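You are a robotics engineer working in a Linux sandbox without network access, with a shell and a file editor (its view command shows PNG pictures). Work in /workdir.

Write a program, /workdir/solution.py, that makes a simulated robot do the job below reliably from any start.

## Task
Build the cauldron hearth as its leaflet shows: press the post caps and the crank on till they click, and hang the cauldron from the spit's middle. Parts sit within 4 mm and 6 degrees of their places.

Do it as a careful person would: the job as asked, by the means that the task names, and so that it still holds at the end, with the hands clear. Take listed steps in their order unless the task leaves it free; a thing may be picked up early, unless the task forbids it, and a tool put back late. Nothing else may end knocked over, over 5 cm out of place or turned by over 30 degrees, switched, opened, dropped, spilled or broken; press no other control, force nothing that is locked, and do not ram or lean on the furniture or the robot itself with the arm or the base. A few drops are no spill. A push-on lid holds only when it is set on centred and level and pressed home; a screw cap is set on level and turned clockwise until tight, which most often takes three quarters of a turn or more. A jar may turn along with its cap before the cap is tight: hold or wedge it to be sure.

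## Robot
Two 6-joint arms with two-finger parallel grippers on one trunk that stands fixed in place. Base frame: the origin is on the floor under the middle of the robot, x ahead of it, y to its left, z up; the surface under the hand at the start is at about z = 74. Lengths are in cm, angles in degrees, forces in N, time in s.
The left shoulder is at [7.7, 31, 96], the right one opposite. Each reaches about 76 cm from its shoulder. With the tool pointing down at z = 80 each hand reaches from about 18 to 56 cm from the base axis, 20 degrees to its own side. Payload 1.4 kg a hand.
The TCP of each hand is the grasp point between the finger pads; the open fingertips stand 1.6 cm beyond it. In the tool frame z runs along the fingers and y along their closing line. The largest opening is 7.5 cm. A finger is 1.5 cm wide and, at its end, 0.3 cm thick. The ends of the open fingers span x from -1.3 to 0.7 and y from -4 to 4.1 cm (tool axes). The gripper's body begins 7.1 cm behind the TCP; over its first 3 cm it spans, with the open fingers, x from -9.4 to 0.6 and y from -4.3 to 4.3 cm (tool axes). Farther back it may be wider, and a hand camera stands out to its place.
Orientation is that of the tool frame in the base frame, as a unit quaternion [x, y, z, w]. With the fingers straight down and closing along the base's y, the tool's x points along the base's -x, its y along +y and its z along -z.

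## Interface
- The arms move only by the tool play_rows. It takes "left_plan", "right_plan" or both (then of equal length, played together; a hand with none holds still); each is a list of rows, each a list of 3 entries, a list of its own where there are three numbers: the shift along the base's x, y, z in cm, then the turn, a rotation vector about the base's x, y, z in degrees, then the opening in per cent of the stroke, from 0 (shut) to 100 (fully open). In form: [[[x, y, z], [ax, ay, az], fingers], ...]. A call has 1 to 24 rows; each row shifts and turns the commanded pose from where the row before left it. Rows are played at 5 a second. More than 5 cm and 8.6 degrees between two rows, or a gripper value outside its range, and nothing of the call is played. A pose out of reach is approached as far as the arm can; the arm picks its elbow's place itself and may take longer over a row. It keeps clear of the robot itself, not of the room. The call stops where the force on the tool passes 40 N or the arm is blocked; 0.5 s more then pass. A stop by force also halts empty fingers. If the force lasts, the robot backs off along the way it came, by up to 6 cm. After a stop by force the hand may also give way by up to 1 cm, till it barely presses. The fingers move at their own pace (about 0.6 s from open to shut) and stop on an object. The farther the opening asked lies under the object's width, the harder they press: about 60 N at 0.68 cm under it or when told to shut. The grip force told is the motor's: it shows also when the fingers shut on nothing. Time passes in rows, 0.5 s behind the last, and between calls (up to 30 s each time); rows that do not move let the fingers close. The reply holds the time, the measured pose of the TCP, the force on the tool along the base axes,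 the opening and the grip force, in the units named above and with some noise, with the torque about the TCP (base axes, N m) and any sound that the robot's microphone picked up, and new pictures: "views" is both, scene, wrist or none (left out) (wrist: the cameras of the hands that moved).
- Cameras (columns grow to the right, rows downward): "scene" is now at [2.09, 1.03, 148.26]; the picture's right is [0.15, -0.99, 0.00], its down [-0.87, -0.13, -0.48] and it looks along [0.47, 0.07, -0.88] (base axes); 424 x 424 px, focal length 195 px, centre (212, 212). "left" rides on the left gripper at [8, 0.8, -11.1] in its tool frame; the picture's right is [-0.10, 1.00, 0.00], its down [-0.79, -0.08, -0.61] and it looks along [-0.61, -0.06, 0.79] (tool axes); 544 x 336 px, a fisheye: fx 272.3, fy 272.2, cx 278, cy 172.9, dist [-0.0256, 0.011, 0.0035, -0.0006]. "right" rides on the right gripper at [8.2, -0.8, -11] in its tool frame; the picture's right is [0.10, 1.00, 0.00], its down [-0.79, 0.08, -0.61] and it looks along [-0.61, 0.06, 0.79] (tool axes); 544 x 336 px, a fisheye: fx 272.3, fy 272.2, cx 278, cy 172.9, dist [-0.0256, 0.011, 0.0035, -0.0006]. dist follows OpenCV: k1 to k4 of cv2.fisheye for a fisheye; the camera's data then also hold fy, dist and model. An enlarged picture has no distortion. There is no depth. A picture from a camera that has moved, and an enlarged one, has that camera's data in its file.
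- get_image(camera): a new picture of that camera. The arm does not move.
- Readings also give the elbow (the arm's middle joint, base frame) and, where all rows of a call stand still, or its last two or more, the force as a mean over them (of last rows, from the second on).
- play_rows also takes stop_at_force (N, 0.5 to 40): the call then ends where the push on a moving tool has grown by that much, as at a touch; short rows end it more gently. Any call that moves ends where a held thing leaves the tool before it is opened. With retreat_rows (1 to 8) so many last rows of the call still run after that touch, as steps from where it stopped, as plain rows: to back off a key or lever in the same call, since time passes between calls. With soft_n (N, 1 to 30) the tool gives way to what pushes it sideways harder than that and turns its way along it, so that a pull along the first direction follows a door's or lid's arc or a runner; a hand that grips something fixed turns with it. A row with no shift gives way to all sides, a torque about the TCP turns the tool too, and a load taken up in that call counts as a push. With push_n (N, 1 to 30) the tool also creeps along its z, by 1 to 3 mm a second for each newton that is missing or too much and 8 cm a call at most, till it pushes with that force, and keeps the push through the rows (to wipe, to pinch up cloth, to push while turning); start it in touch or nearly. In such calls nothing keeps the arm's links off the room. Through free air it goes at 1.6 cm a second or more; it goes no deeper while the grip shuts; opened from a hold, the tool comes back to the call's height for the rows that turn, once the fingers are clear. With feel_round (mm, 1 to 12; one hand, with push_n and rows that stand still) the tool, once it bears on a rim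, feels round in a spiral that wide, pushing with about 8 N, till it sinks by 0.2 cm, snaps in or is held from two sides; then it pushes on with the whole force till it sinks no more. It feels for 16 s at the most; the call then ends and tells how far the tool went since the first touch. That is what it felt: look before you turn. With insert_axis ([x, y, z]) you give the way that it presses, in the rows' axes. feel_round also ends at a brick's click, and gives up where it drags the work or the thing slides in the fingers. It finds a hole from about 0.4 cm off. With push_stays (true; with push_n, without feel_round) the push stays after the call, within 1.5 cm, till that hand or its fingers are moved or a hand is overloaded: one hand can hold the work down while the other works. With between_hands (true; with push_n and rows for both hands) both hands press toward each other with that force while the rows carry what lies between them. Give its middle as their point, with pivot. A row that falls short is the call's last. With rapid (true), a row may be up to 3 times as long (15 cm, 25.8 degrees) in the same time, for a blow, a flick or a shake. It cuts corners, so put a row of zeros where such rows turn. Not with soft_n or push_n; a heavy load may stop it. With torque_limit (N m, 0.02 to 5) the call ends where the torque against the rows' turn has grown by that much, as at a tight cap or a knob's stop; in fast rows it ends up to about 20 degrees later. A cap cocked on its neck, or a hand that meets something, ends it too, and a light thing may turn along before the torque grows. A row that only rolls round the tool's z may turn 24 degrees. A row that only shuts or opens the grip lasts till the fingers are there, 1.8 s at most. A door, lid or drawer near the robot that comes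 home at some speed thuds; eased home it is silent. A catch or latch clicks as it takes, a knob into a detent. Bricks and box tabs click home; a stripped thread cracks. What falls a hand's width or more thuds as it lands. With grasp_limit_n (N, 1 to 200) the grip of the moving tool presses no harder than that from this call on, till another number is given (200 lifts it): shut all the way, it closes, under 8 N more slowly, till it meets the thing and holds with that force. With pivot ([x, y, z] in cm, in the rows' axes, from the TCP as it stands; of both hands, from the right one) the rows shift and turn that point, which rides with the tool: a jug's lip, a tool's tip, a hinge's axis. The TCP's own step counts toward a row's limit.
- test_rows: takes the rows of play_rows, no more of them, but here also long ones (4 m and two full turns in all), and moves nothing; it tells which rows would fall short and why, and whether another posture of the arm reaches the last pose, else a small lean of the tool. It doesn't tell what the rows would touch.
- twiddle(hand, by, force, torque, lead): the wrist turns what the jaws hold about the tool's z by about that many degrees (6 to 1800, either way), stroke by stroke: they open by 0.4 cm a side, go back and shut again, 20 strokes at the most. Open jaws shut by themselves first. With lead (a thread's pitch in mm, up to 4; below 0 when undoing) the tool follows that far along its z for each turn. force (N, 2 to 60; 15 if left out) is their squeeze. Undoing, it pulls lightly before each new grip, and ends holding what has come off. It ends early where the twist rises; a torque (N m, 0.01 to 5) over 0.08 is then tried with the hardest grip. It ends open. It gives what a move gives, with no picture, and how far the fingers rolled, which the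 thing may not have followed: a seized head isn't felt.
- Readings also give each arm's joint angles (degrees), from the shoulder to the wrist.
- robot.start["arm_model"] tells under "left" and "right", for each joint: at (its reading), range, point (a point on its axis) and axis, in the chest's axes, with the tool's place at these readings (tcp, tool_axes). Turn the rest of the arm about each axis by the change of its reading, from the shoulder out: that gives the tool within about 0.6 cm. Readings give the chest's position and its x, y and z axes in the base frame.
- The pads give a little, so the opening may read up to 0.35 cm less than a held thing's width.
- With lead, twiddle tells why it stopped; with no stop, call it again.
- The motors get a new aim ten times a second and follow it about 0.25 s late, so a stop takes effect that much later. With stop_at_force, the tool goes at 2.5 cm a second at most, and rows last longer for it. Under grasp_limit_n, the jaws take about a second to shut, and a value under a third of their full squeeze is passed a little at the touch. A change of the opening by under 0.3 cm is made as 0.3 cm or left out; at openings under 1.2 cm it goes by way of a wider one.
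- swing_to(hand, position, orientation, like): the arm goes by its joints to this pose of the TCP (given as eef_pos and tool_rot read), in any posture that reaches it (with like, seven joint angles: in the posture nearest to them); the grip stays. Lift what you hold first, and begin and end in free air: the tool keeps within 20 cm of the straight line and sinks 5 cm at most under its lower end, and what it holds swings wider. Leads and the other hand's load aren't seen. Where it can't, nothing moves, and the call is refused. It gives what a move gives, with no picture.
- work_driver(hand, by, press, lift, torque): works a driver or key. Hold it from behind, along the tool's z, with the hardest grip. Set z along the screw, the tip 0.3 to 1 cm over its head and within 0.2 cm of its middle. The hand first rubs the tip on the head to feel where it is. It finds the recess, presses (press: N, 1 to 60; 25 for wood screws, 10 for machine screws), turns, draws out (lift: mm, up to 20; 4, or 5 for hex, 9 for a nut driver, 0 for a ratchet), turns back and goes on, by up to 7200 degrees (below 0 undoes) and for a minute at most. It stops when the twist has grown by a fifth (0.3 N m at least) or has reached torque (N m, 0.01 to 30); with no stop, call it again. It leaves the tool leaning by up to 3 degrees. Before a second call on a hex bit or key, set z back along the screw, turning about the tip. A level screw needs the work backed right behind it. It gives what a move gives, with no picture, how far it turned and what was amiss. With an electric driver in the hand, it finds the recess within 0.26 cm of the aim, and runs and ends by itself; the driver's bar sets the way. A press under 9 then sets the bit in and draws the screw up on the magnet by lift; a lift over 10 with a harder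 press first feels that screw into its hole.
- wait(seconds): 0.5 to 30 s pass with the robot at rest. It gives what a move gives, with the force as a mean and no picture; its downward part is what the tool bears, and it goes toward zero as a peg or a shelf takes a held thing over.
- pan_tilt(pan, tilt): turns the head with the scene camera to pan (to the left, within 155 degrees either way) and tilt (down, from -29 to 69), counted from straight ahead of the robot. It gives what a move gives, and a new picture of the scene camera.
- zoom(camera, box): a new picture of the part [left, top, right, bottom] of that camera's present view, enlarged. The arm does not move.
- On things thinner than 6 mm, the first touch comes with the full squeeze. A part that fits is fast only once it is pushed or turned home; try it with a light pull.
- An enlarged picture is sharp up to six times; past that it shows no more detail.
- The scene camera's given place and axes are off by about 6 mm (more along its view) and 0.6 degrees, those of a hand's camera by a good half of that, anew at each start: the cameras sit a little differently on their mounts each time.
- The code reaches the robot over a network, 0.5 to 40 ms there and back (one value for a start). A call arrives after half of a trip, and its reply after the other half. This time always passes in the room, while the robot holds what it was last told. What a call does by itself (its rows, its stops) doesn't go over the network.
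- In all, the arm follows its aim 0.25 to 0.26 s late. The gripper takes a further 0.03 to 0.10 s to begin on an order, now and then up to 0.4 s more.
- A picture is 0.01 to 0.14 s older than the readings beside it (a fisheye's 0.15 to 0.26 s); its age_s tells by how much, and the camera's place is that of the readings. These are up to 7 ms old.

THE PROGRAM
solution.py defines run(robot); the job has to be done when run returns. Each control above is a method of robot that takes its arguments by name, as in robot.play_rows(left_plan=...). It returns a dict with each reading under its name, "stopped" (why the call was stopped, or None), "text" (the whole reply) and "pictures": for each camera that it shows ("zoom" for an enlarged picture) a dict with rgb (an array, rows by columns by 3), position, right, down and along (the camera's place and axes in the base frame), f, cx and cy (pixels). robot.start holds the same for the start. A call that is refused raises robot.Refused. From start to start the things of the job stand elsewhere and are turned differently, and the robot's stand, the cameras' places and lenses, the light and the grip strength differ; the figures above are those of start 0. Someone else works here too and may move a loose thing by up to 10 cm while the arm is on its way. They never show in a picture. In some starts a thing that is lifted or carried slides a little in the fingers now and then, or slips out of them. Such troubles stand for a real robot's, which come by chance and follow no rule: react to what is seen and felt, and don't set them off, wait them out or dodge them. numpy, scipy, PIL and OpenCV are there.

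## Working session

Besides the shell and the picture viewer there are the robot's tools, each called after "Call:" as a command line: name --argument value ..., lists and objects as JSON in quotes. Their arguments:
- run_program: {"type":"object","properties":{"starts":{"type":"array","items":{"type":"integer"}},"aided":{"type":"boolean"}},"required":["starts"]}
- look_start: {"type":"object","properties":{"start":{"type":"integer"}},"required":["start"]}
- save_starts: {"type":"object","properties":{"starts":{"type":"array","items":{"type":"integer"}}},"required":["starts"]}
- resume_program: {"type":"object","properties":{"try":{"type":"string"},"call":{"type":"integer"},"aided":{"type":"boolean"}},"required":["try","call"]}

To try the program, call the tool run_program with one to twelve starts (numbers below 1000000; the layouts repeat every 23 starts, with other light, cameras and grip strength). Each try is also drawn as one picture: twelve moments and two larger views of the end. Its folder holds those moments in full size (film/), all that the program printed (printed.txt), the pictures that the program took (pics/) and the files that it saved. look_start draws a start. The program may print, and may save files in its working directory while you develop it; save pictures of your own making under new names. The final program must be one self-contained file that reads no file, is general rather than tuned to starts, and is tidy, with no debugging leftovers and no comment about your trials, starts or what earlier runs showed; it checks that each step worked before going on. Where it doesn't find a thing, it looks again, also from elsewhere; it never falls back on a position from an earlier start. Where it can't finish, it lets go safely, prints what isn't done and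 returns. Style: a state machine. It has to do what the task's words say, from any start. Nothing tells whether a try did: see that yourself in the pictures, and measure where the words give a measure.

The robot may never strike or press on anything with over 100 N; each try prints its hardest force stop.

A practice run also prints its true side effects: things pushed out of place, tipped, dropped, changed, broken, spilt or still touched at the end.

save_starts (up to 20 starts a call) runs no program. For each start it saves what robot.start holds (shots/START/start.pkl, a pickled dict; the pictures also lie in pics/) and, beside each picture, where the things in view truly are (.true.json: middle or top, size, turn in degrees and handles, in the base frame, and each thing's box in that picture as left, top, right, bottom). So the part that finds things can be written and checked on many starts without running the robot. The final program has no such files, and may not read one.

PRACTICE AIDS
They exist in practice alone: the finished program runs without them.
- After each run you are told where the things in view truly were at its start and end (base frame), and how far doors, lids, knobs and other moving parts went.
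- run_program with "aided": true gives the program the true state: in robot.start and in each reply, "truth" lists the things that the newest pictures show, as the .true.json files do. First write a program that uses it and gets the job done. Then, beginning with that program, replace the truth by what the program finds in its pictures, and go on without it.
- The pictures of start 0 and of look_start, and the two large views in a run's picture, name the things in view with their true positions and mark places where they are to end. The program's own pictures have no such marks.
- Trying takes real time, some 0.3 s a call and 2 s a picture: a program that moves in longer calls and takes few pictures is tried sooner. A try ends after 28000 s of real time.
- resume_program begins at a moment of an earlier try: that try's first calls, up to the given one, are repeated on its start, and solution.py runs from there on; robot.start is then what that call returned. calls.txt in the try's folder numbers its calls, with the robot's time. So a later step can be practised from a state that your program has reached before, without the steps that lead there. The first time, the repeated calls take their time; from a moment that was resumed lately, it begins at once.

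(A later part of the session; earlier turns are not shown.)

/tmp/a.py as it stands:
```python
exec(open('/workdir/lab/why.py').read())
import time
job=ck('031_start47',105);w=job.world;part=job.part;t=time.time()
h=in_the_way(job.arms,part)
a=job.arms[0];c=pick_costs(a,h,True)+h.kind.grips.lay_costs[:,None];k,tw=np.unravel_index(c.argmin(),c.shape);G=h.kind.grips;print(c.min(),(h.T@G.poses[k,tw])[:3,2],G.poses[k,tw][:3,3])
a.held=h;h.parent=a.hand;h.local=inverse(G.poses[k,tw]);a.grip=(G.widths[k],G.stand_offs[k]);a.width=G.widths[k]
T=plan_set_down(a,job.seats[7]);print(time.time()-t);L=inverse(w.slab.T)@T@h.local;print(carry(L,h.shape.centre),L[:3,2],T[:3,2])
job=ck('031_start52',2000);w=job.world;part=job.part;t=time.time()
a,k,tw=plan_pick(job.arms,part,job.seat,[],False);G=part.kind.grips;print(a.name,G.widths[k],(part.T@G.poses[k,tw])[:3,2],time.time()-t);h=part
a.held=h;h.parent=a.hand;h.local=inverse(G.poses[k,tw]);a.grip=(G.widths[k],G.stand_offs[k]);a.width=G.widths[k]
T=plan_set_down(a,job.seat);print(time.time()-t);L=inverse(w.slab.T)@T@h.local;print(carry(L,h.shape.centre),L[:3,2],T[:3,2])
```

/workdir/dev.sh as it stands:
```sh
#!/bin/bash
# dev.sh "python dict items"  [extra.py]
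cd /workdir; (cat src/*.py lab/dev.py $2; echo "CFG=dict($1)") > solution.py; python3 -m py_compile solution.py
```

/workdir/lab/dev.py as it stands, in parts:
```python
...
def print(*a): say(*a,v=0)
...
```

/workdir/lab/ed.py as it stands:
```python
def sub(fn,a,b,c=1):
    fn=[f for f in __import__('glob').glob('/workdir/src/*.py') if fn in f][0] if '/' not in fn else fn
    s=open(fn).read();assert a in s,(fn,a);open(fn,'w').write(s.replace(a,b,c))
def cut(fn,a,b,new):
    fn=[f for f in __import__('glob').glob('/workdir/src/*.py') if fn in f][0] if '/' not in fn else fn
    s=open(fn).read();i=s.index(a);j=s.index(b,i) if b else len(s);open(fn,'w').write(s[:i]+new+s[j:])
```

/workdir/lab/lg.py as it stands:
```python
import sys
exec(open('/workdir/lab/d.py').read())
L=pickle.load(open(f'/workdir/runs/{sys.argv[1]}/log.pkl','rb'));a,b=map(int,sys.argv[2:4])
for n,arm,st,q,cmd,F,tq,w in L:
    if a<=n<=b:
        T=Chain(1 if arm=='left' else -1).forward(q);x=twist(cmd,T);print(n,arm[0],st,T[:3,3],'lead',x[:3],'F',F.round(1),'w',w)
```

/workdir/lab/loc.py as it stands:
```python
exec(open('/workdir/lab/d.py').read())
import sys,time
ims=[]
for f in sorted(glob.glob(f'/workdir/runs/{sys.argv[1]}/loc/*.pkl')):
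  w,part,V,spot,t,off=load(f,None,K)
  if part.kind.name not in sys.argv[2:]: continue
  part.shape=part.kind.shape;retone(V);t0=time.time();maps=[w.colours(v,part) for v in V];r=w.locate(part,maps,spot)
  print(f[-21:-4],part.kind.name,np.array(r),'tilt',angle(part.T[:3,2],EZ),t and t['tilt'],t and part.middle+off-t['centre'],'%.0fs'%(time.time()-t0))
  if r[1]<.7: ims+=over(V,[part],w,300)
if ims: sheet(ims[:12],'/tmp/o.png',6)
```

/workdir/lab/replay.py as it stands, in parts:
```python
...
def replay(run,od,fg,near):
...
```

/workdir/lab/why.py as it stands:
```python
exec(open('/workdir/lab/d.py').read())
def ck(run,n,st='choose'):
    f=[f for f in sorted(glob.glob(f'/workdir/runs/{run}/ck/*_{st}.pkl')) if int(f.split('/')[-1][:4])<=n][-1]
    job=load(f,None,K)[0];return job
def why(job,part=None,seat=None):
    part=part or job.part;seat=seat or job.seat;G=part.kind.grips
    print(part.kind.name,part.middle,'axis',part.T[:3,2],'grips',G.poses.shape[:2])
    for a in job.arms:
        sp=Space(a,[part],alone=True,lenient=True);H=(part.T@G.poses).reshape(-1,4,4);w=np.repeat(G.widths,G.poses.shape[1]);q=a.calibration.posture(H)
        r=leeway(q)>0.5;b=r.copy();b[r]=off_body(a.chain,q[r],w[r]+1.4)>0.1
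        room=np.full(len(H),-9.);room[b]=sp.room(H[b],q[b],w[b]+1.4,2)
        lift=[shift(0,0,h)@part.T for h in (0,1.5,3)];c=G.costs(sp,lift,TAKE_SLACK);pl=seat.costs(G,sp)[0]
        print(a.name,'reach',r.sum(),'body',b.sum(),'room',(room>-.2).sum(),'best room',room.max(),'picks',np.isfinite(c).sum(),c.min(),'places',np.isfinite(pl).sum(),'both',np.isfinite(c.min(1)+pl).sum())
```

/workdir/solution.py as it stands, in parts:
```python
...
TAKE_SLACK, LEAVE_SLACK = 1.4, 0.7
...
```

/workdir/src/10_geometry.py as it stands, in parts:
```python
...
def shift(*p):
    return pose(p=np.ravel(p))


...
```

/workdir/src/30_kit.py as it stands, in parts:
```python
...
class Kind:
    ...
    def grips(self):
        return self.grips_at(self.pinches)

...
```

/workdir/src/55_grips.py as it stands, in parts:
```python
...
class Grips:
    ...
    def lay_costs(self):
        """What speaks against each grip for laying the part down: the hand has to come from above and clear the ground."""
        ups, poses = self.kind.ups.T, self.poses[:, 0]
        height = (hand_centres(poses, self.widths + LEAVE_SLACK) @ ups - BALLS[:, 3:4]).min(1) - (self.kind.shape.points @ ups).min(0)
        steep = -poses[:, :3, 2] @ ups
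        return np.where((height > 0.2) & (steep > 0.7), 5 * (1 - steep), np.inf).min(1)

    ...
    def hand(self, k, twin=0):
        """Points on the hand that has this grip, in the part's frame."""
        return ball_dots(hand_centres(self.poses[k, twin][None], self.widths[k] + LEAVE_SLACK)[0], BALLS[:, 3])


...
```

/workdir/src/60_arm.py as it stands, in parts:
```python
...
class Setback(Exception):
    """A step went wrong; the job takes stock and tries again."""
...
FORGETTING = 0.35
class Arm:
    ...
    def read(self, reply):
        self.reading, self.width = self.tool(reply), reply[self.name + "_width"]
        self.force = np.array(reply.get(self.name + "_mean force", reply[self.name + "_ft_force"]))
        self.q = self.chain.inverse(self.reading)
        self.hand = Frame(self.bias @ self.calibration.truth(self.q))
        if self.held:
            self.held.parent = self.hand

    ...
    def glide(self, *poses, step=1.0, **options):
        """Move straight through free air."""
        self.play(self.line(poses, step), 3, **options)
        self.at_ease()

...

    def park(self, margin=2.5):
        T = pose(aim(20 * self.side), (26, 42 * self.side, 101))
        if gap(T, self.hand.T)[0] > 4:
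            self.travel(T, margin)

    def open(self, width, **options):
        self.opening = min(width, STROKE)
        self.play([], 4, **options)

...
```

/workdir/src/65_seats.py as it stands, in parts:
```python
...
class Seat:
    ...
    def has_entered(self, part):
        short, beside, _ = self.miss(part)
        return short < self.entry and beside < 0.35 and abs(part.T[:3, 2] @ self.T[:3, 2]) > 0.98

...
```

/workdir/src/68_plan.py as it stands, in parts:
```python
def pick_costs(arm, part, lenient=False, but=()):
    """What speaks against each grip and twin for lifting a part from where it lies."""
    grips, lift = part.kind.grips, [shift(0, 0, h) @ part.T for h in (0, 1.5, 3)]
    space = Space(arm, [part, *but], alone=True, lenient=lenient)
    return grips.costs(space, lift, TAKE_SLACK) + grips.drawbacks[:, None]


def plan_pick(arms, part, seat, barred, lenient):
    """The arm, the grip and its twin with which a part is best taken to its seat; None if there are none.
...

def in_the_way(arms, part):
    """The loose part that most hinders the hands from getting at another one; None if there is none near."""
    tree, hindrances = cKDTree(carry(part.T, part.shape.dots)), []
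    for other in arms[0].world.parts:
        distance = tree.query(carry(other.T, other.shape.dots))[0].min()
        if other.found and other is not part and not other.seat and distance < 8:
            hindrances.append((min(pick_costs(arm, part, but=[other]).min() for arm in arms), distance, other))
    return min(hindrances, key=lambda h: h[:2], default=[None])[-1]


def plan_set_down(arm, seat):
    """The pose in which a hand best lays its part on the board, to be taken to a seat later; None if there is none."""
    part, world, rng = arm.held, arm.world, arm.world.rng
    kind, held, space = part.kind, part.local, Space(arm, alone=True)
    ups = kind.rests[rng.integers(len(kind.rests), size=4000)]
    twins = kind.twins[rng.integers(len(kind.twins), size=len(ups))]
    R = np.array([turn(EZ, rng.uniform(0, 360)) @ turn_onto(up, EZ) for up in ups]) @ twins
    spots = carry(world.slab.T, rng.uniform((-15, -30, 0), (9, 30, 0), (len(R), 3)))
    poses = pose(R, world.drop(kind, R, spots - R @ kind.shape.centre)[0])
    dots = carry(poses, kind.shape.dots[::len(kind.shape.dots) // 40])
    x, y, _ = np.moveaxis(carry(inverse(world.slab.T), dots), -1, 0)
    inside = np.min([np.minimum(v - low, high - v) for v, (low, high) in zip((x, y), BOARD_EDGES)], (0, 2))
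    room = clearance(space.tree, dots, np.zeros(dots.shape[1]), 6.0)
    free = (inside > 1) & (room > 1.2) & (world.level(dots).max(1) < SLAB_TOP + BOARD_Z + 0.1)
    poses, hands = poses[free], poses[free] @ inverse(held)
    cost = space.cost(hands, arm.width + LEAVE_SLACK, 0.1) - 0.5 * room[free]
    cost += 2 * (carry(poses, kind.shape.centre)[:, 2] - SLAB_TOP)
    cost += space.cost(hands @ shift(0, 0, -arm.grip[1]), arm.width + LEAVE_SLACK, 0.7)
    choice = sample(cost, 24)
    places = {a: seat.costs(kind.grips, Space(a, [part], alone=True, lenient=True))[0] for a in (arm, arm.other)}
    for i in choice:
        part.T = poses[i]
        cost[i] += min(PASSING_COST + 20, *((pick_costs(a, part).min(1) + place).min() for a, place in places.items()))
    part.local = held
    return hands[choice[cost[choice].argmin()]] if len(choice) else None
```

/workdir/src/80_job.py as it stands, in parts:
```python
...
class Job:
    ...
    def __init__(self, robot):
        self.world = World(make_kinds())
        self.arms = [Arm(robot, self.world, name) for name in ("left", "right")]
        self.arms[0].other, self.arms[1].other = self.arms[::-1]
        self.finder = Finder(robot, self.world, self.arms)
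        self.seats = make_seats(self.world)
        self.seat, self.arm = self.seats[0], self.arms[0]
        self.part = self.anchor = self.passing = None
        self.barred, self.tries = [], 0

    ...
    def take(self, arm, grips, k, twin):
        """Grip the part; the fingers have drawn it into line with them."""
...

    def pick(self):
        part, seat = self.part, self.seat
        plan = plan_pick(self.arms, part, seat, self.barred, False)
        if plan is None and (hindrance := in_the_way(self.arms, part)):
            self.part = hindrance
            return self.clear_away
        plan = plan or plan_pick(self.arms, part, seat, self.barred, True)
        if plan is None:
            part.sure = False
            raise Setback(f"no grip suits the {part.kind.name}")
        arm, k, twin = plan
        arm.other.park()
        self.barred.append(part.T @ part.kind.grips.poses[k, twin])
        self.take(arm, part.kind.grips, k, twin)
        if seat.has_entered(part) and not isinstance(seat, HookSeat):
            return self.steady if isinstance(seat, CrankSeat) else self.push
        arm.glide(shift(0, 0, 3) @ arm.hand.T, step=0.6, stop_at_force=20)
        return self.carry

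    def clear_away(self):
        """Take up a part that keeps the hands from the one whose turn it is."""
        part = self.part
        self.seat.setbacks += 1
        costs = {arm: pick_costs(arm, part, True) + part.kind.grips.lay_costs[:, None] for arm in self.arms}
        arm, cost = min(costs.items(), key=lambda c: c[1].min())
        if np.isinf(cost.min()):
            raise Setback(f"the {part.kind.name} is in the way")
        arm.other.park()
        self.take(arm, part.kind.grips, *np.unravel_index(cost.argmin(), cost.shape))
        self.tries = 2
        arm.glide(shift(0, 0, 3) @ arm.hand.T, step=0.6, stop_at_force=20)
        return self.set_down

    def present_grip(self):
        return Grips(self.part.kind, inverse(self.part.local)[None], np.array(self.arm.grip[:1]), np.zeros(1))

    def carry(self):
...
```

```bash
cd /workdir; cat > /tmp/e.py <<'E'
exec(open('/workdir/lab/ed.py').read())
sub('55_grips','(height > 0.2) & (steep','(height > 0.06) & (steep')
sub('68_plan','cost = space.cost(hands, arm.width + LEAVE_SLACK, 0.1)','cost = space.cost(hands, arm.width + LEAVE_SLACK, -0.05)')
cut('68_plan','def in_the_way','def plan_set_down','''def plan_clearing(arms, part):
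    """A loose part that keeps the hands from another one, and the arm, grip and twin to take it away with; or None."""
    tree, plans = cKDTree(carry(part.T, part.shape.dots)), [(np.inf, None)]
    for other in arms[0].world.parts:
        distance = tree.query(carry(other.T, other.shape.dots))[0].min()
        if other.found and other is not part and not other.seat and distance < 8:
            afterward = min(SET_DOWN_COST + distance, *(pick_costs(arm, part, but=[other]).min() for arm in arms))
            for arm in arms:
                cost = pick_costs(arm, other) + other.kind.grips.lay_costs[:, None]
                plans.append((afterward + cost.min(), (other, arm, *np.unravel_index(cost.argmin(), cost.shape))))
    return min(plans, key=lambda plan: plan[0])[1]


''')
cut('80_job','    def pick(self):','    def present_grip','''    def pick(self):
        part, seat = self.part, self.seat
        plan = plan_pick(self.arms, part, seat, self.barred, False)
        if plan is None and all(np.isinf(pick_costs(arm, part).min()) for arm in self.arms):
            self.clearing = plan_clearing(self.arms, part)
            if self.clearing:
                return self.clear_away
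        plan = plan or plan_pick(self.arms, part, seat, self.barred, True)
        if plan is None:
            part.sure = False
            raise Setback(f"no grip suits the {part.kind.name}")
        arm, k, twin = plan
        arm.other.park()
        self.barred.append(part.T @ part.kind.grips.poses[k, twin])
        self.take(arm, part.kind.grips, k, twin)
        if seat.has_entered(part) and not isinstance(seat, HookSeat):
            return self.steady if isinstance(seat, CrankSeat) else self.push
        arm.lift()
        return self.carry

    def clear_away(self):
        """Take up a part that keeps the hands from the one whose turn it is."""
        self.part, arm, k, twin = self.clearing
        self.seat.setbacks += 1
        arm.other.park()
        self.take(arm, self.part.kind.grips, k, twin)
        self.tries = 2
        arm.lift()
        return self.set_down

''')
sub('80_job','self.part = self.anchor = self.passing = None','self.part = self.anchor = self.passing = self.clearing = None')
sub('60_arm','''    def park(self''','''    def lift(self):
        self.glide(shift(0, 0, 3) @ self.hand.T, step=0.6, stop_at_force=20)

    def park(self''')
E
python3 /tmp/e.py; python3 - <<'E'
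s=open('/tmp/a.py').read()
i=s.index('h=in_the_way');j=s.index('a.held=h')
s=s[:i]+"h,a,k,tw=plan_clearing(job.arms,part);G=h.kind.grips;print(h.local[:3,3],(h.T@G.poses[k,tw])[:3,2],G.poses[k,tw][:3,3],pick_costs(a,part,but=[h]).min())\n"+s[j:]
open('/tmp/a.py','w').write(s)
E
python3 /tmp/a.py
```

```text
0 [7.8 30. -2.2] [0.87 0. -0.5] [-0.78 0. 12.45] 2.08
0 5.15
0 [-12.87 22.04 -1.2] [-0.29 0.96 0. ] [0.15 -0.48 -0.87]
0 left 2.00 [-0.16 -0.04 -0.99] 3.03
0 8.41
0 [-12.66 18.38 -1.08] [0. -0. 1.] [-0.17 -0.03 -0.98]
```

```bash
cd /workdir
./dev.sh "v=1"
```

```text
(no output)
```

Call:
run_program --starts '[70,75,49,50,51,55,56,57]' --aided true

```text
start 70: the program ran to its end; ended at 2587 s after 1736 calls; force stops 0; side effects: none; picture: runs/032_start70/film.png
truly, at the start (base frame, cm): fire ring middle [41.3, 40.8, 74.7], turned -39.0 degrees; forked post middle [56.1, 27.0, 83.0], turned -90.0 degrees; forked post middle [56.1, 21.2, 83.0], turned 0.0 degrees; spit bar middle [44.8, -33.0, 76.5], turned -90.0 degrees; big spit gear middle [55.3, -26.9, 77.4], turned -180.0 degrees; little spit gear middle [55.3, -21.4, 76.6], turned 180.0 degrees; hook cauldron middle [42.5, 23.7, 79.9], turned 179.0 degrees; fire log middle [34.5, 6.5, 75.6], turned 179.0 degrees; fire log middle [34.5, -3.0, 75.6], turned 179.0 degrees; fire log middle [34.5, -12.5, 75.6], turned 179.0 degrees; little pumpkin middle [31.6, 14.0, 77.2], turned 121.0 degrees; little toadstool middle [40.7, -19.2, 77.4], turned -74.0 degrees; post cap middle [38.0, 30.9, 75.7], turned 130.0 degrees; post cap middle [29.2, 20.1, 75.6], turned -93.0 degrees; spit crank middle [47.2, -24.0, 75.7], turned 0.0 degrees; cauldron hearth board middle [45.3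, -3.0, 75.4], turned -90.0 degrees
truly, at the end (base frame, cm): flame light middle [54.5, -2.1, 78.8], turned 151.0 degrees; fire ring middle [54.5, -2.0, 78.1], turned 36.0 degrees; forked post middle [49.0, 2.9, 83.8], turned 141.0 degrees; forked post middle [59.9, -6.6, 84.1], turned 142.0 degrees; spit bar middle [54.1, -2.6, 88.0], turned 78.0 degrees; big spit gear middle [55.3, -26.9, 77.5], turned -180.0 degrees; little spit gear middle [55.3, -21.4, 76.7], turned -180.0 degrees; hook cauldron middle [42.5, 23.7, 79.9], turned 179.0 degrees; fire log middle [43.0, 5.1, 75.6], turned 161.0 degrees; fire log middle [15.2, 9.0, 5.3], turned 56.0 degrees; fire log middle [41.7, 6.1, 75.6], turned 163.0 degrees; little pumpkin middle [57.0, -13.3, 78.6], turned -102.0 degrees; little toadstool middle [52.1, -9.9, 78.6], turned 31.0 degrees; post cap middle [38.0, 31.4, 75.6], turned 122.0 degrees; post cap middle [29.0, 20.1, 75.6], turned -90.0 degrees; spit crank middle [47.2, -24.0, 75.7], turned 0.0 degrees
458 setback: the pumpkin doesn't go in
559 setback: the pumpkin doesn't go in
852 setback: the spit doesn't go in
999 setback: the spit doesn't go in
1166 setback: the spit doesn't go in
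1305 setback: the spit doesn't go in
1465 setback: the spit doesn't go in
1602 setback: the spit doesn't go in
1708 setback: the spit doesn't sit right
1731 setback: stopped in row 16 (right hand): the held thing left the tool; the commanded pose is now the measured one
1736 not done: spit, cap, cap, big gear, little gear, crank, cauldron
1736 end 2015s

start 75: the program ran to its end; ended at 1458 s after 837 calls; force stops 0; side effects: hs pot is still touched; picture: runs/032_start75/film.png
truly, at the start (base frame, cm): flame light middle [23.8, 17.1, 76.4], turned -25.0 degrees; fire ring middle [42.8, 47.0, 74.7], turned -177.0 degrees; forked post middle [51.1, 32.0, 83.0], turned -90.0 degrees; forked post middle [51.1, 26.2, 83.0], turned 0.0 degrees; spit bar middle [39.8, -28.0, 76.5], turned -90.0 degrees; big spit gear middle [50.3, -21.9, 77.4], turned 180.0 degrees; little spit gear middle [50.3, -16.4, 76.6], turned 180.0 degrees; hook cauldron middle [52.2, 19.8, 79.9], turned 9.0 degrees; fire log middle [29.5, 11.5, 75.6], turned 176.0 degrees; fire log middle [29.5, 2.0, 75.6], turned 176.0 degrees; fire log middle [29.5, -7.5, 75.6], turned 176.0 degrees; little pumpkin middle [26.0, -21.1, 77.2], turned 43.0 degrees; little toadstool middle [24.4, -14.0, 76.5], turned -71.0 degrees; post cap middle [23.5, 34.2, 75.1], turned 105.0 degrees; post cap middle [25.8, 5.4, 76.0], turned 104.0 degrees; spit crank middle [42.2, -19.0, 75.7], turned 0.0 degrees
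truly, at the end (base frame, cm): flame light middle [46.1, 2.0, 78.4], turned 175.0 degrees; fire ring middle [46.0, 1.9, 77.8], turned -150.0 degrees; forked post middle [46.1, -5.4, 83.6], turned -90.0 degrees; forked post middle [46.1, 9.6, 83.6], turned -90.0 degrees; spit bar middle [46.2, 1.7, 90.1], turned 0.0 degrees; big spit gear middle [46.2, -6.9, 90.0], turned -180.0 degrees; little spit gear middle [46.1, -7.8, 90.0], turned -180.0 degrees; hook cauldron middle [50.1, 2.4, 87.7], turned -89.0 degrees; fire log middle [39.6, 8.5, 77.8], turned 30.0 degrees; fire log middle [38.2, 8.5, 77.8], turned 0.0 degrees; fire log middle [38.9, 8.5, 78.9], turned 84.0 degrees; little pumpkin middle [38.9, -7.0, 77.8], turned 82.0 degrees; little toadstool middle [38.5, -1.0, 78.0], turned -30.0 degrees; post cap middle [46.1, -5.4, 91.9], turned 90.0 degrees; post cap middle [46.1, 9.6, 91.9], turned 90.0 degrees; spit crank middle [46.2, -10.3, 88.7], turned 1.0 degrees
90 setback: the flame isn't where it was
209 setback: the log isn't where it was
546 setback: the cap can't be put on as it is held
772 setback: the cauldron can't be put on as it is held
807 setback: a pose is out of reach
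810 setback: the cauldron can't be put on as it is held
813 setback: there is no room to set the cauldron down
816 setback: there is no room to set the cauldron down
819 setback: there is no room to set the cauldron down
822 setback: there is no room to set the cauldron down
825 setback: there is no room to set the cauldron down
828 setback: there is no room to set the cauldron down
831 setback: there is no room to set the cauldron down
834 setback: there is no room to set the cauldron down
837 setback: there is no room to set the cauldron down
837 not done: cauldron
837 end 1192s

start 49: the program ran to its end; ended at 1297 s after 749 calls; force stops 0; side effects: none; picture: runs/032_start49/film.png
truly, at the start (base frame, cm): flame light middle [54.4, 20.9, 76.8], turned -25.0 degrees; fire ring middle [29.8, 44.9, 75.6], turned 95.0 degrees; forked post middle [51.1, 42.0, 83.0], turned -90.0 degrees; forked post middle [51.1, 36.2, 83.0], turned 0.0 degrees; spit bar middle [39.8, -18.0, 76.5], turned -90.0 degrees; big spit gear middle [50.3, -11.9, 77.4], turned 180.0 degrees; little spit gear middle [50.3, -6.4, 76.6], turned 180.0 degrees; hook cauldron middle [29.7, 29.2, 79.9], turned -87.0 degrees; fire log middle [29.5, 21.5, 75.6], turned 178.0 degrees; fire log middle [29.5, 12.0, 75.6], turned 178.0 degrees; fire log middle [29.5, 2.5, 75.6], turned 178.0 degrees; little pumpkin middle [30.4, -9.9, 77.2], turned -91.0 degrees; little toadstool middle [39.1, -14.2, 77.4], turned 7.0 degrees; post cap middle [54.6, 49.5, 75.1], turned 95.0 degrees; post cap middle [54.7, 37.6, 76.0], turned 114.0 degrees; spit crank middle [42.2, -9.0, 75.7], turned 0.0 degrees
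truly, at the end (base frame, cm): flame light middle [46.1, 12.0, 78.4], turned -39.0 degrees; fire ring middle [46.1, 11.9, 77.8], turned -75.0 degrees; forked post middle [46.1, 4.5, 83.6], turned -90.0 degrees; forked post middle [46.1, 19.5, 83.6], turned -90.0 degrees; spit bar middle [46.1, 11.7, 90.1], turned 1.0 degrees; big spit gear middle [46.2, 3.0, 90.0], turned -179.0 degrees; little spit gear middle [46.2, 2.2, 90.0], turned -179.0 degrees; hook cauldron middle [46.1, 12.2, 85.9], turned -91.0 degrees; fire log middle [39.6, 18.6, 77.8], turned 51.0 degrees; fire log middle [38.1, 18.5, 77.8], turned 144.0 degrees; fire log middle [38.9, 18.5, 78.9], turned 106.0 degrees; little pumpkin middle [38.9, 3.0, 77.8], turned -81.0 degrees; little toadstool middle [38.5, 9.0, 78.0], turned 0.0 degrees; post cap middle [46.1, 4.5, 91.9], turned 91.0 degrees; post cap middle [46.1, 19.5, 91.9], turned 90.0 degrees; spit crank middle [46.2, -0.3, 88.7], turned 2.0 degrees
749 the hearth is built
749 end 1061s

start 50: the program ran to its end; ended at 1409 s after 861 calls; force stops 0; side effects: none; picture: runs/032_start50/film.png
truly, at the start (base frame, cm): flame light middle [29.6, 27.9, 76.8], turned 130.0 degrees; fire ring middle [52.8, 45.9, 74.7], turned 58.0 degrees; forked post middle [51.1, 37.0, 83.0], turned -90.0 degrees; forked post middle [51.1, 31.2, 83.0], turned 0.0 degrees; spit bar middle [39.8, -23.0, 76.5], turned -90.0 degrees; big spit gear middle [50.3, -16.9, 77.4], turned 180.0 degrees; little spit gear middle [50.3, -11.4, 76.6], turned 180.0 degrees; hook cauldron middle [44.4, 27.7, 79.9], turned 103.0 degrees; fire log middle [29.5, 16.5, 75.6], turned 177.0 degrees; fire log middle [29.5, 7.0, 75.6], turned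 177.0 degrees; fire log middle [29.5, -2.5, 75.6], turned 176.0 degrees; little pumpkin middle [26.3, -17.0, 77.2], turned 176.0 degrees; little toadstool middle [33.9, -16.7, 77.4], turned -113.0 degrees; post cap middle [37.5, 50.7, 75.1], turned 175.0 degrees; post cap middle [35.6, 23.4, 76.0], turned 20.0 degrees; spit crank middle [42.2, -14.0, 75.7], turned 0.0 degrees
truly, at the end (base frame, cm): flame light middle [46.2, 7.0, 78.4], turned 135.0 degrees; fire ring middle [46.1, 7.0, 77.8], turned 0.0 degrees; forked post middle [46.1, -0.5, 83.6], turned -90.0 degrees; forked post middle [46.1, 14.5, 83.6], turned -90.0 degrees; spit bar middle [46.2, 6.7, 90.1], turned 78.0 degrees; big spit gear middle [46.2, -2.0, 90.0], turned -180.0 degrees; little spit gear middle [46.2, -2.9, 90.0], turned -180.0 degrees; hook cauldron middle [46.2, 7.0, 85.9], turned -90.0 degrees; fire log middle [39.7, 13.4, 77.8], turned 112.0 degrees; fire log middle [38.2, 13.4, 77.8], turned 0.0 degrees; fire log middle [38.9, 13.2, 78.9], turned 177.0 degrees; little pumpkin middle [38.9, -2.0, 77.8], turned 112.0 degrees; little toadstool middle [38.5, 4.0, 78.0], turned -161.0 degrees; post cap middle [46.1, -0.5, 91.9], turned 89.0 degrees; post cap middle [46.1, 14.5, 91.9], turned 89.0 degrees; spit crank middle [46.2, -5.4, 88.7], turned 2.0 degrees
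64 setback: the right hand doesn't see the slab
861 the hearth is built
861 end 1098s

start 51: the program ran to its end; ended at 1508 s after 854 calls; force stops 0; side effects: hs pot is still touched; picture: runs/032_start51/film.png
truly, at the start (base frame, cm): flame light middle [26.1, 23.4, 76.8], turned 44.0 degrees; fire ring middle [42.5, 35.3, 74.7], turned 5.0 degrees; forked post middle [51.1, 27.0, 83.0], turned -90.0 degrees; forked post middle [51.1, 21.2, 83.0], turned 0.0 degrees; spit bar middle [39.8, -33.0, 76.5], turned -90.0 degrees; big spit gear middle [50.3, -26.9, 77.4], turned 180.0 degrees; little spit gear middle [50.3, -21.4, 76.6], turned 180.0 degrees; hook cauldron middle [47.5, 14.0, 79.9], turned -166.0 degrees; fire log middle [29.5, 6.5, 75.6], turned 177.0 degrees; fire log middle [29.5, -3.0, 75.6], turned 177.0 degrees; fire log middle [29.5, -12.5, 75.6], turned 176.0 degrees; little pumpkin middle [25.4, -23.6, 77.2], turned -148.0 degrees; little toadstool middle [32.7, -19.7, 77.4], turned -157.0 degrees; post cap middle [49.4, 36.6, 75.1], turned -77.0 degrees; post cap middle [35.7, 13.4, 76.0], turned 115.0 degrees; spit crank middle [42.2, -24.0, 75.7], turned 0.0 degrees
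truly, at the end (base frame, cm): flame light middle [46.1, -2.9, 78.4], turned 90.0 degrees; fire ring middle [46.0, -3.0, 77.8], turned 44.0 degrees; forked post middle [46.1, -10.4, 83.6], turned -90.0 degrees; forked post middle [46.1, 4.5, 83.6], turned -90.0 degrees; spit bar middle [46.0, -3.3, 90.1], turned 0.0 degrees; big spit gear middle [46.1, -12.0, 90.0], turned -180.0 degrees; little spit gear middle [46.0, -12.8, 90.0], turned -180.0 degrees; hook cauldron middle [50.4, -3.1, 90.0], turned -90.0 degrees; fire log middle [39.6, 3.5, 77.8], turned 170.0 degrees; fire log middle [38.1, 3.5, 77.8], turned 0.0 degrees; fire log middle [38.9, 3.5, 78.9], turned 110.0 degrees; little pumpkin middle [38.9, -11.9, 77.8], turned 143.0 degrees; little toadstool middle [38.5, -5.9, 78.0], turned 148.0 degrees; post cap middle [46.1, -10.4, 91.9], turned -90.0 degrees; post cap middle [46.1, 4.6, 91.9], turned 90.0 degrees; spit crank middle [46.1, -15.3, 88.7], turned 1.0 degrees
715 setback: the cauldron can't be put on as it is held
824 setback: a pose is out of reach
827 setback: the cauldron can't be put on as it is held
830 setback: there is no room to set the cauldron down
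833 setback: there is no room to set the cauldron down
836 setback: there is no room to set the cauldron down
839 setback: there is no room to set the cauldron down
842 setback: there is no room to set the cauldron down
845 setback: there is no room to set the cauldron down
848 setback: there is no room to set the cauldron down
851 setback: there is no room to set the cauldron down
854 setback: there is no room to set the cauldron down
854 not done: cauldron
854 end 1195s

start 55: the program ran to its end; ended at 1644 s after 870 calls; force stops 0; side effects: none; picture: runs/032_start55/film.png
truly, at the start (base frame, cm): flame light middle [47.2, 33.2, 76.8], turned 78.0 degrees; fire ring middle [62.2, 45.6, 74.7], turned 112.0 degrees; forked post middle [56.1, 37.0, 83.0], turned -90.0 degrees; forked post middle [56.1, 31.2, 83.0], turned 0.0 degrees; spit bar middle [44.8, -23.0, 76.5], turned -90.0 degrees; big spit gear middle [55.3, -16.9, 77.4], turned 180.0 degrees; little spit gear middle [55.3, -11.4, 76.6], turned 180.0 degrees; hook cauldron middle [48.7, 24.6, 79.9], turned 124.0 degrees; fire log middle [34.5, 16.5, 75.6], turned 177.0 degrees; fire log middle [34.5, 7.0, 75.6], turned 177.0 degrees; fire log middle [34.5, -2.5, 75.6], turned 177.0 degrees; little pumpkin middle [31.9, -10.5, 77.2], turned -113.0 degrees; little toadstool middle [32.6, -16.4, 77.4], turned 162.0 degrees; post cap middle [30.9, 36.9, 76.0], turned 126.0 degrees; post cap middle [38.6, 22.7, 76.0], turned 89.0 degrees; spit crank middle [47.2, -14.0, 75.7], turned 0.0 degrees
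truly, at the end (base frame, cm): flame light middle [51.0, 7.0, 78.4], turned 16.0 degrees; fire ring middle [51.1, 7.0, 77.8], turned 73.0 degrees; forked post middle [51.1, -0.5, 83.6], turned -90.0 degrees; forked post middle [51.1, 14.5, 83.6], turned -90.0 degrees; spit bar middle [51.1, 6.6, 90.1], turned 0.0 degrees; big spit gear middle [51.1, -2.0, 90.0], turned -180.0 degrees; little spit gear middle [51.1, -2.8, 90.0], turned -180.0 degrees; hook cauldron middle [63.3, 6.3, 79.2], turned -42.0 degrees; fire log middle [44.6, 13.4, 77.8], turned 111.0 degrees; fire log middle [43.1, 13.5, 77.8], turned 0.0 degrees; fire log middle [43.9, 13.4, 78.9], turned 177.0 degrees; little pumpkin middle [43.9, -2.0, 77.8], turned -39.0 degrees; little toadstool middle [43.5, 4.0, 78.0], turned 119.0 degrees; post cap middle [51.1, -0.5, 91.9], turned 89.0 degrees; post cap middle [51.1, 14.5, 91.9], turned 89.0 degrees; spit crank middle [51.1, -5.4, 88.7], turned 2.0 degrees
731 setback: stopped in row 7 (left hand): the held thing left the tool; the commanded pose is now the measured one
831 setback: the cauldron isn't where it was
839 setback: the cauldron isn't where it was
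848 setback: the cauldron isn't where it was
854 setback: no grip suits the cauldron
859 setback: no grip suits the cauldron
863 setback: no grip suits the cauldron
868 setback: no grip suits the cauldron
870 not done: cauldron
870 end 1310s

start 56: the program ran to its end; ended at 1446 s after 852 calls; force stops 0; side effects: none; picture: runs/032_start56/film.png
truly, at the start (base frame, cm): flame light middle [42.2, 20.7, 76.8], turned -131.0 degrees; fire ring middle [39.5, 32.3, 75.2], turned -85.0 degrees; forked post middle [51.1, 27.0, 83.0], turned -90.0 degrees; forked post middle [51.1, 21.2, 83.0], turned 0.0 degrees; spit bar middle [39.8, -33.0, 76.5], turned -90.0 degrees; big spit gear middle [50.3, -26.9, 77.4], turned 180.0 degrees; little spit gear middle [50.3, -21.4, 76.6], turned 180.0 degrees; hook cauldron middle [50.3, 15.0, 79.9], turned -70.0 degrees; fire log middle [29.5, 6.5, 75.6], turned 178.0 degrees; fire log middle [29.5, -3.0, 75.6], turned 177.0 degrees; fire log middle [29.5, -12.5, 75.6], turned 177.0 degrees; little pumpkin middle [33.0, -25.9, 77.2], turned 114.0 degrees; little toadstool middle [54.1, -32.1, 77.4], turned 161.0 degrees; post cap middle [31.0, 40.1, 75.1], turned 113.0 degrees; post cap middle [56.0, 7.2, 75.8], turned -107.0 degrees; spit crank middle [42.2, -24.0, 75.7], turned 0.0 degrees
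truly, at the end (base frame, cm): flame light middle [46.0, -3.0, 78.4], turned -99.0 degrees; fire ring middle [46.0, -3.0, 77.8], turned 166.0 degrees; forked post middle [46.1, -10.5, 83.6], turned -90.0 degrees; forked post middle [46.1, 4.5, 83.6], turned -90.0 degrees; spit bar middle [46.1, -3.3, 90.1], turned 0.0 degrees; big spit gear middle [46.1, -12.0, 90.0], turned -180.0 degrees; little spit gear middle [46.1, -12.8, 90.0], turned -180.0 degrees; hook cauldron middle [46.1, -2.8, 85.9], turned -91.0 degrees; fire log middle [39.6, 3.6, 77.8], turned 31.0 degrees; fire log middle [38.2, 3.6, 77.8], turned 6.0 degrees; fire log middle [38.9, 3.5, 78.9], turned 76.0 degrees; little pumpkin middle [38.9, -12.0, 77.8], turned 82.0 degrees; little toadstool middle [38.5, -6.0, 78.0], turned -152.0 degrees; post cap middle [46.1, -10.5, 91.9], turned 89.0 degrees; post cap middle [46.1, 4.5, 91.9], turned -90.0 degrees; spit crank middle [46.2, -15.4, 88.7], turned 2.0 degrees
541 setback: the cap can't be put on as it is held
650 setback: the fingers missed the little gear
852 the hearth is built
852 end 1162s

start 57: the program ran to its end; ended at 1398 s after 817 calls; force stops 0; side effects: none; picture: runs/032_start57/film.png
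truly, at the start (base frame, cm): flame light middle [33.3, 22.0, 76.8], turned -86.0 degrees; fire ring middle [52.9, 36.2, 74.7], turned -129.0 degrees; forked post middle [56.1, 27.0, 83.0], turned -90.0 degrees; forked post middle [56.1, 21.2, 83.0], turned 0.0 degrees; spit bar middle [44.8, -33.0, 76.5], turned -90.0 degrees; big spit gear middle [55.3, -26.9, 77.4], turned 180.0 degrees; little spit gear middle [55.3, -21.4, 76.6], turned 180.0 degrees; hook cauldron middle [55.3, 15.0, 79.9], turned -70.0 degrees; fire log middle [34.5, 6.5, 75.6], turned 177.0 degrees; fire log middle [34.5, -3.0, 75.6], turned 177.0 degrees; fire log middle [34.5, -12.5, 75.6], turned 177.0 degrees; little pumpkin middle [40.3, -20.9, 77.2], turned 127.0 degrees; little toadstool middle [27.8, -30.4, 75.0], turned 158.0 degrees; post cap middle [61.8, 28.7, 75.6], turned -105.0 degrees; post cap middle [38.4, 14.6, 76.0], turned 7.0 degrees; spit crank middle [47.2, -24.0, 75.7], turned 0.0 degrees
truly, at the end (base frame, cm): flame light middle [51.1, -3.0, 78.4], turned -46.0 degrees; fire ring middle [51.1, -3.0, 77.8], turned 150.0 degrees; forked post middle [51.1, -10.5, 83.6], turned -90.0 degrees; forked post middle [51.1, 4.6, 83.6], turned -90.0 degrees; spit bar middle [51.1, -3.3, 90.1], turned 180.0 degrees; big spit gear middle [51.1, -12.0, 90.0], turned -180.0 degrees; little spit gear middle [51.1, -12.8, 90.0], turned -180.0 degrees; hook cauldron middle [51.1, -2.6, 85.9], turned -92.0 degrees; fire log middle [44.7, 3.4, 77.8], turned 27.0 degrees; fire log middle [43.2, 3.5, 77.8], turned 159.0 degrees; fire log middle [43.9, 3.5, 78.9], turned 0.0 degrees; little pumpkin middle [43.9, -12.0, 77.8], turned -174.0 degrees; little toadstool middle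 [43.5, -6.0, 78.0], turned 70.0 degrees; post cap middle [51.1, -10.5, 91.9], turned -90.0 degrees; post cap middle [51.1, 4.6, 91.9], turned 89.0 degrees; spit crank middle [51.2, -15.4, 88.7], turned 1.0 degrees
270 setback: the toadstool can't be put on as it is held
546 setback: the cap hasn't clicked
610 setback: a pose is out of reach
817 the hearth is built
817 end 1112s
```

```bash
cd /workdir
for a in "75 796 811" "51 812 828" "55 812 833"; do set -- $a; echo == $1; awk -v a=$2 -v b=$3 '$1>=a && $1<=b' runs/032_start$1/full.txt | grep -v " cal " | cut -c1-125; done
```

```text
== 75
798 - pick 13s
799 see cauldron [0. 0.65] h 0.01 p 0.05 0.5 e [-0.04 0.45 -0.01] tilt 2.2/1 ray 2.4%
801 - carry 10s
802 at [4.39 0.02 4.82] [0.2 -0.3 0.] F [-0.3 0.2 -0.6] w 0.29
804 see cauldron [0. 0.66 0.85] h 0.13 p 0.04 0.5 e [0.3 -0.12 -0.28] tilt 0.2/2 ray 2.4%
805 at [4.45 0.05 1.92] [0.1 -0.2 -0.2] F [0.4 0.5 0.2] w 0.29
807 see cauldron [0. 0.62 0.74] h 0.05 p 0.09 0.6 e [0.34 -0.1 -0.23] tilt 0.9/2 ray 2.5%
807 setback: a pose is out of reach
809 - recover 2s
810 see cauldron [0. 0.87] h 0.03 p 0.05 1.0 e [-1.58 -0.23 9.15] tilt 146.9/2 ray 3.1%
810 setback: the cauldron can't be put on as it is held
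== 51
813 see cauldron [0. 0.68] h 0.05 p 0.05 0.2 e [0.44 0.41 -0.03] tilt 91.3/93 ray -0.2%
818 - pick 11s
819 see cauldron [0.91 0.65] h 0.13 p 0.07 0.5 e [0.49 0.33 0.05] tilt 91.5/93 ray -0.9%
821 - carry 7s
822 at [4.34 -0.11 4.81] [0.3 0.2 -0.1] F [-0.4 0.6 0.4] w 0.31
824 see cauldron [0. 0.62 0.87] h 0.22 p 0.08 0.2 e [-0.24 -0.06 -0.19] tilt 0.7/2 ray -2.2%
824 setback: a pose is out of reach
826 - recover 2s
827 see cauldron [0. 0.75] h 0.08 p 0.02 0.2 e [-2.14 0. 9.04] tilt 166.9/2 ray 36.2%
827 setback: the cauldron can't be put on as it is held
== 55
813 guess cauldron [0.32 0.42] [43.1 -4.1 81.3]
813 guess cauldron [0.27 0.46] [43.2 -2.9 79.5]
813 guess cauldron [0. 0.] [43.2 -2.9 79.5]
813 guess cauldron [0.27 0.4] [61.1 8.1 76.1]
817 inspect cauldron False [-0.72 0.16] [43.2 -2.9 79.5] e [-19.41 -10.56 0.3] tilt 88.6/18 ray -1.1%
821 inspect cauldron False [-0.52 0.12] [43.1 -4.1 81.4] e [-19.46 -11.78 2.15] tilt 28.2/18 ray -0.8%
824 guess cauldron [0.15 0.56] [60.7 9.1 79.8]
824 guess cauldron [0. 0.] [60.7 9.1 79.8]
824 guess cauldron [0.22 0.4] [62.7 20.8 77.8]
824 guess cauldron [0. 0.] [62.7 20.8 77.8]
828 inspect cauldron True [0.4 0.51] [62.2 8.4 79.3] e [-0.39 0.75 0.06] tilt 17.2/18 ray -2.4%
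828 - choose 150s
828 plan cauldron left w 4.96 pad [0.3 -0.2 4.] z [0.2 -0.7 -0.6] off 6.00
831 see cauldron [0.94 0.38] h 0.07 p 0.13 1.6 e [-0.49 0.88 -0.02] tilt 18.2/18 ray -5.1%
831 setback: the cauldron isn't where it was
831 - recover 0s
```

```bash
cd /workdir; grep "placed\|setback\|plan \|set_down\|clear_away" runs/032_start70/full.txt | cut -c1-125 | head -30
```

```text
124 - clear_away 8s
133 - set_down 21s
133 plan flame left w 0.90 pad [-0.3 0. 3.2] z [0.3 -0.5 -0.8] off 3.00
169 placed flame miss [0.03 0.1 0.62] true off [0. -0. 0.] 287s
169 plan ring left w 5.75 pad [-0.2 0. 1.3] z [0.3 -0.4 -0.9] off 3.00
206 placed ring miss [-0.02 0.1 0.07] true off [-0.1 0.1 0.] 332s
206 plan log left w 5.40 pad [0.2 0.3 -0.] z [0.3 0.1 -1.] off 3.00
238 placed log miss [0.08 0.09 0.76] true off [0.1 -0.1 0.] 366s
238 plan log left w 5.40 pad [-0.3 -0.2 0.] z [-0. -0. -1.] off 3.00
270 placed log miss [0.06 0.05 0.7] true off [0. -0. 0.] 393s
270 plan log right w 5.40 pad [0.3 -0.2 0.] z [-0. -0. -1.] off 3.00
298 placed log miss [0.07 0.07 0.3] true off [0.1 -0. -0.] 423s
298 plan toadstool right w 2.72 pad [0.2 0. 3.3] z [0.5 -0.2 -0.9] off 4.50
331 placed toadstool miss [0.01 0.1 0.12] true off [-0. 0. 0.] 459s
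331 plan pumpkin left w 3.35 pad [0. 0. 3.] z [0.3 0.1 -1.] off 4.50
458 setback: the pumpkin doesn't go in
559 setback: the pumpkin doesn't go in
570 - set_down 65s
575 plan pumpkin right w 3.35 pad [0. 0. 3.] z [0.4 0.3 -0.9] off 4.50
610 placed pumpkin miss [-0.12 0.22 1.69] true off [-0. 0. -0.1] 811s
615 plan post right w 1.20 pad [-0.2 0. 3.7] z [0.7 0.3 -0.6] off 4.50
666 placed post miss [0.19 0.12 0.68] true off [0. -0. 0.] 892s
666 plan post left w 1.20 pad [-0.3 0. 6.2] z [0. -0.8 -0.6] off 4.50
705 placed post miss [0.14 0.19 0.74] true off [-0. -0. 0.] 952s
705 plan spit right w 0.80 pad [0. 0. -2.2] z [0.2 -0.3 -1.] off 3.00
852 setback: the spit doesn't go in
999 setback: the spit doesn't go in
1010 - set_down 16s
1016 plan spit left w 0.80 pad [0.4 0. 2.2] z [0.1 0. -1.] off 3.00
1166 setback: the spit doesn't go in
```

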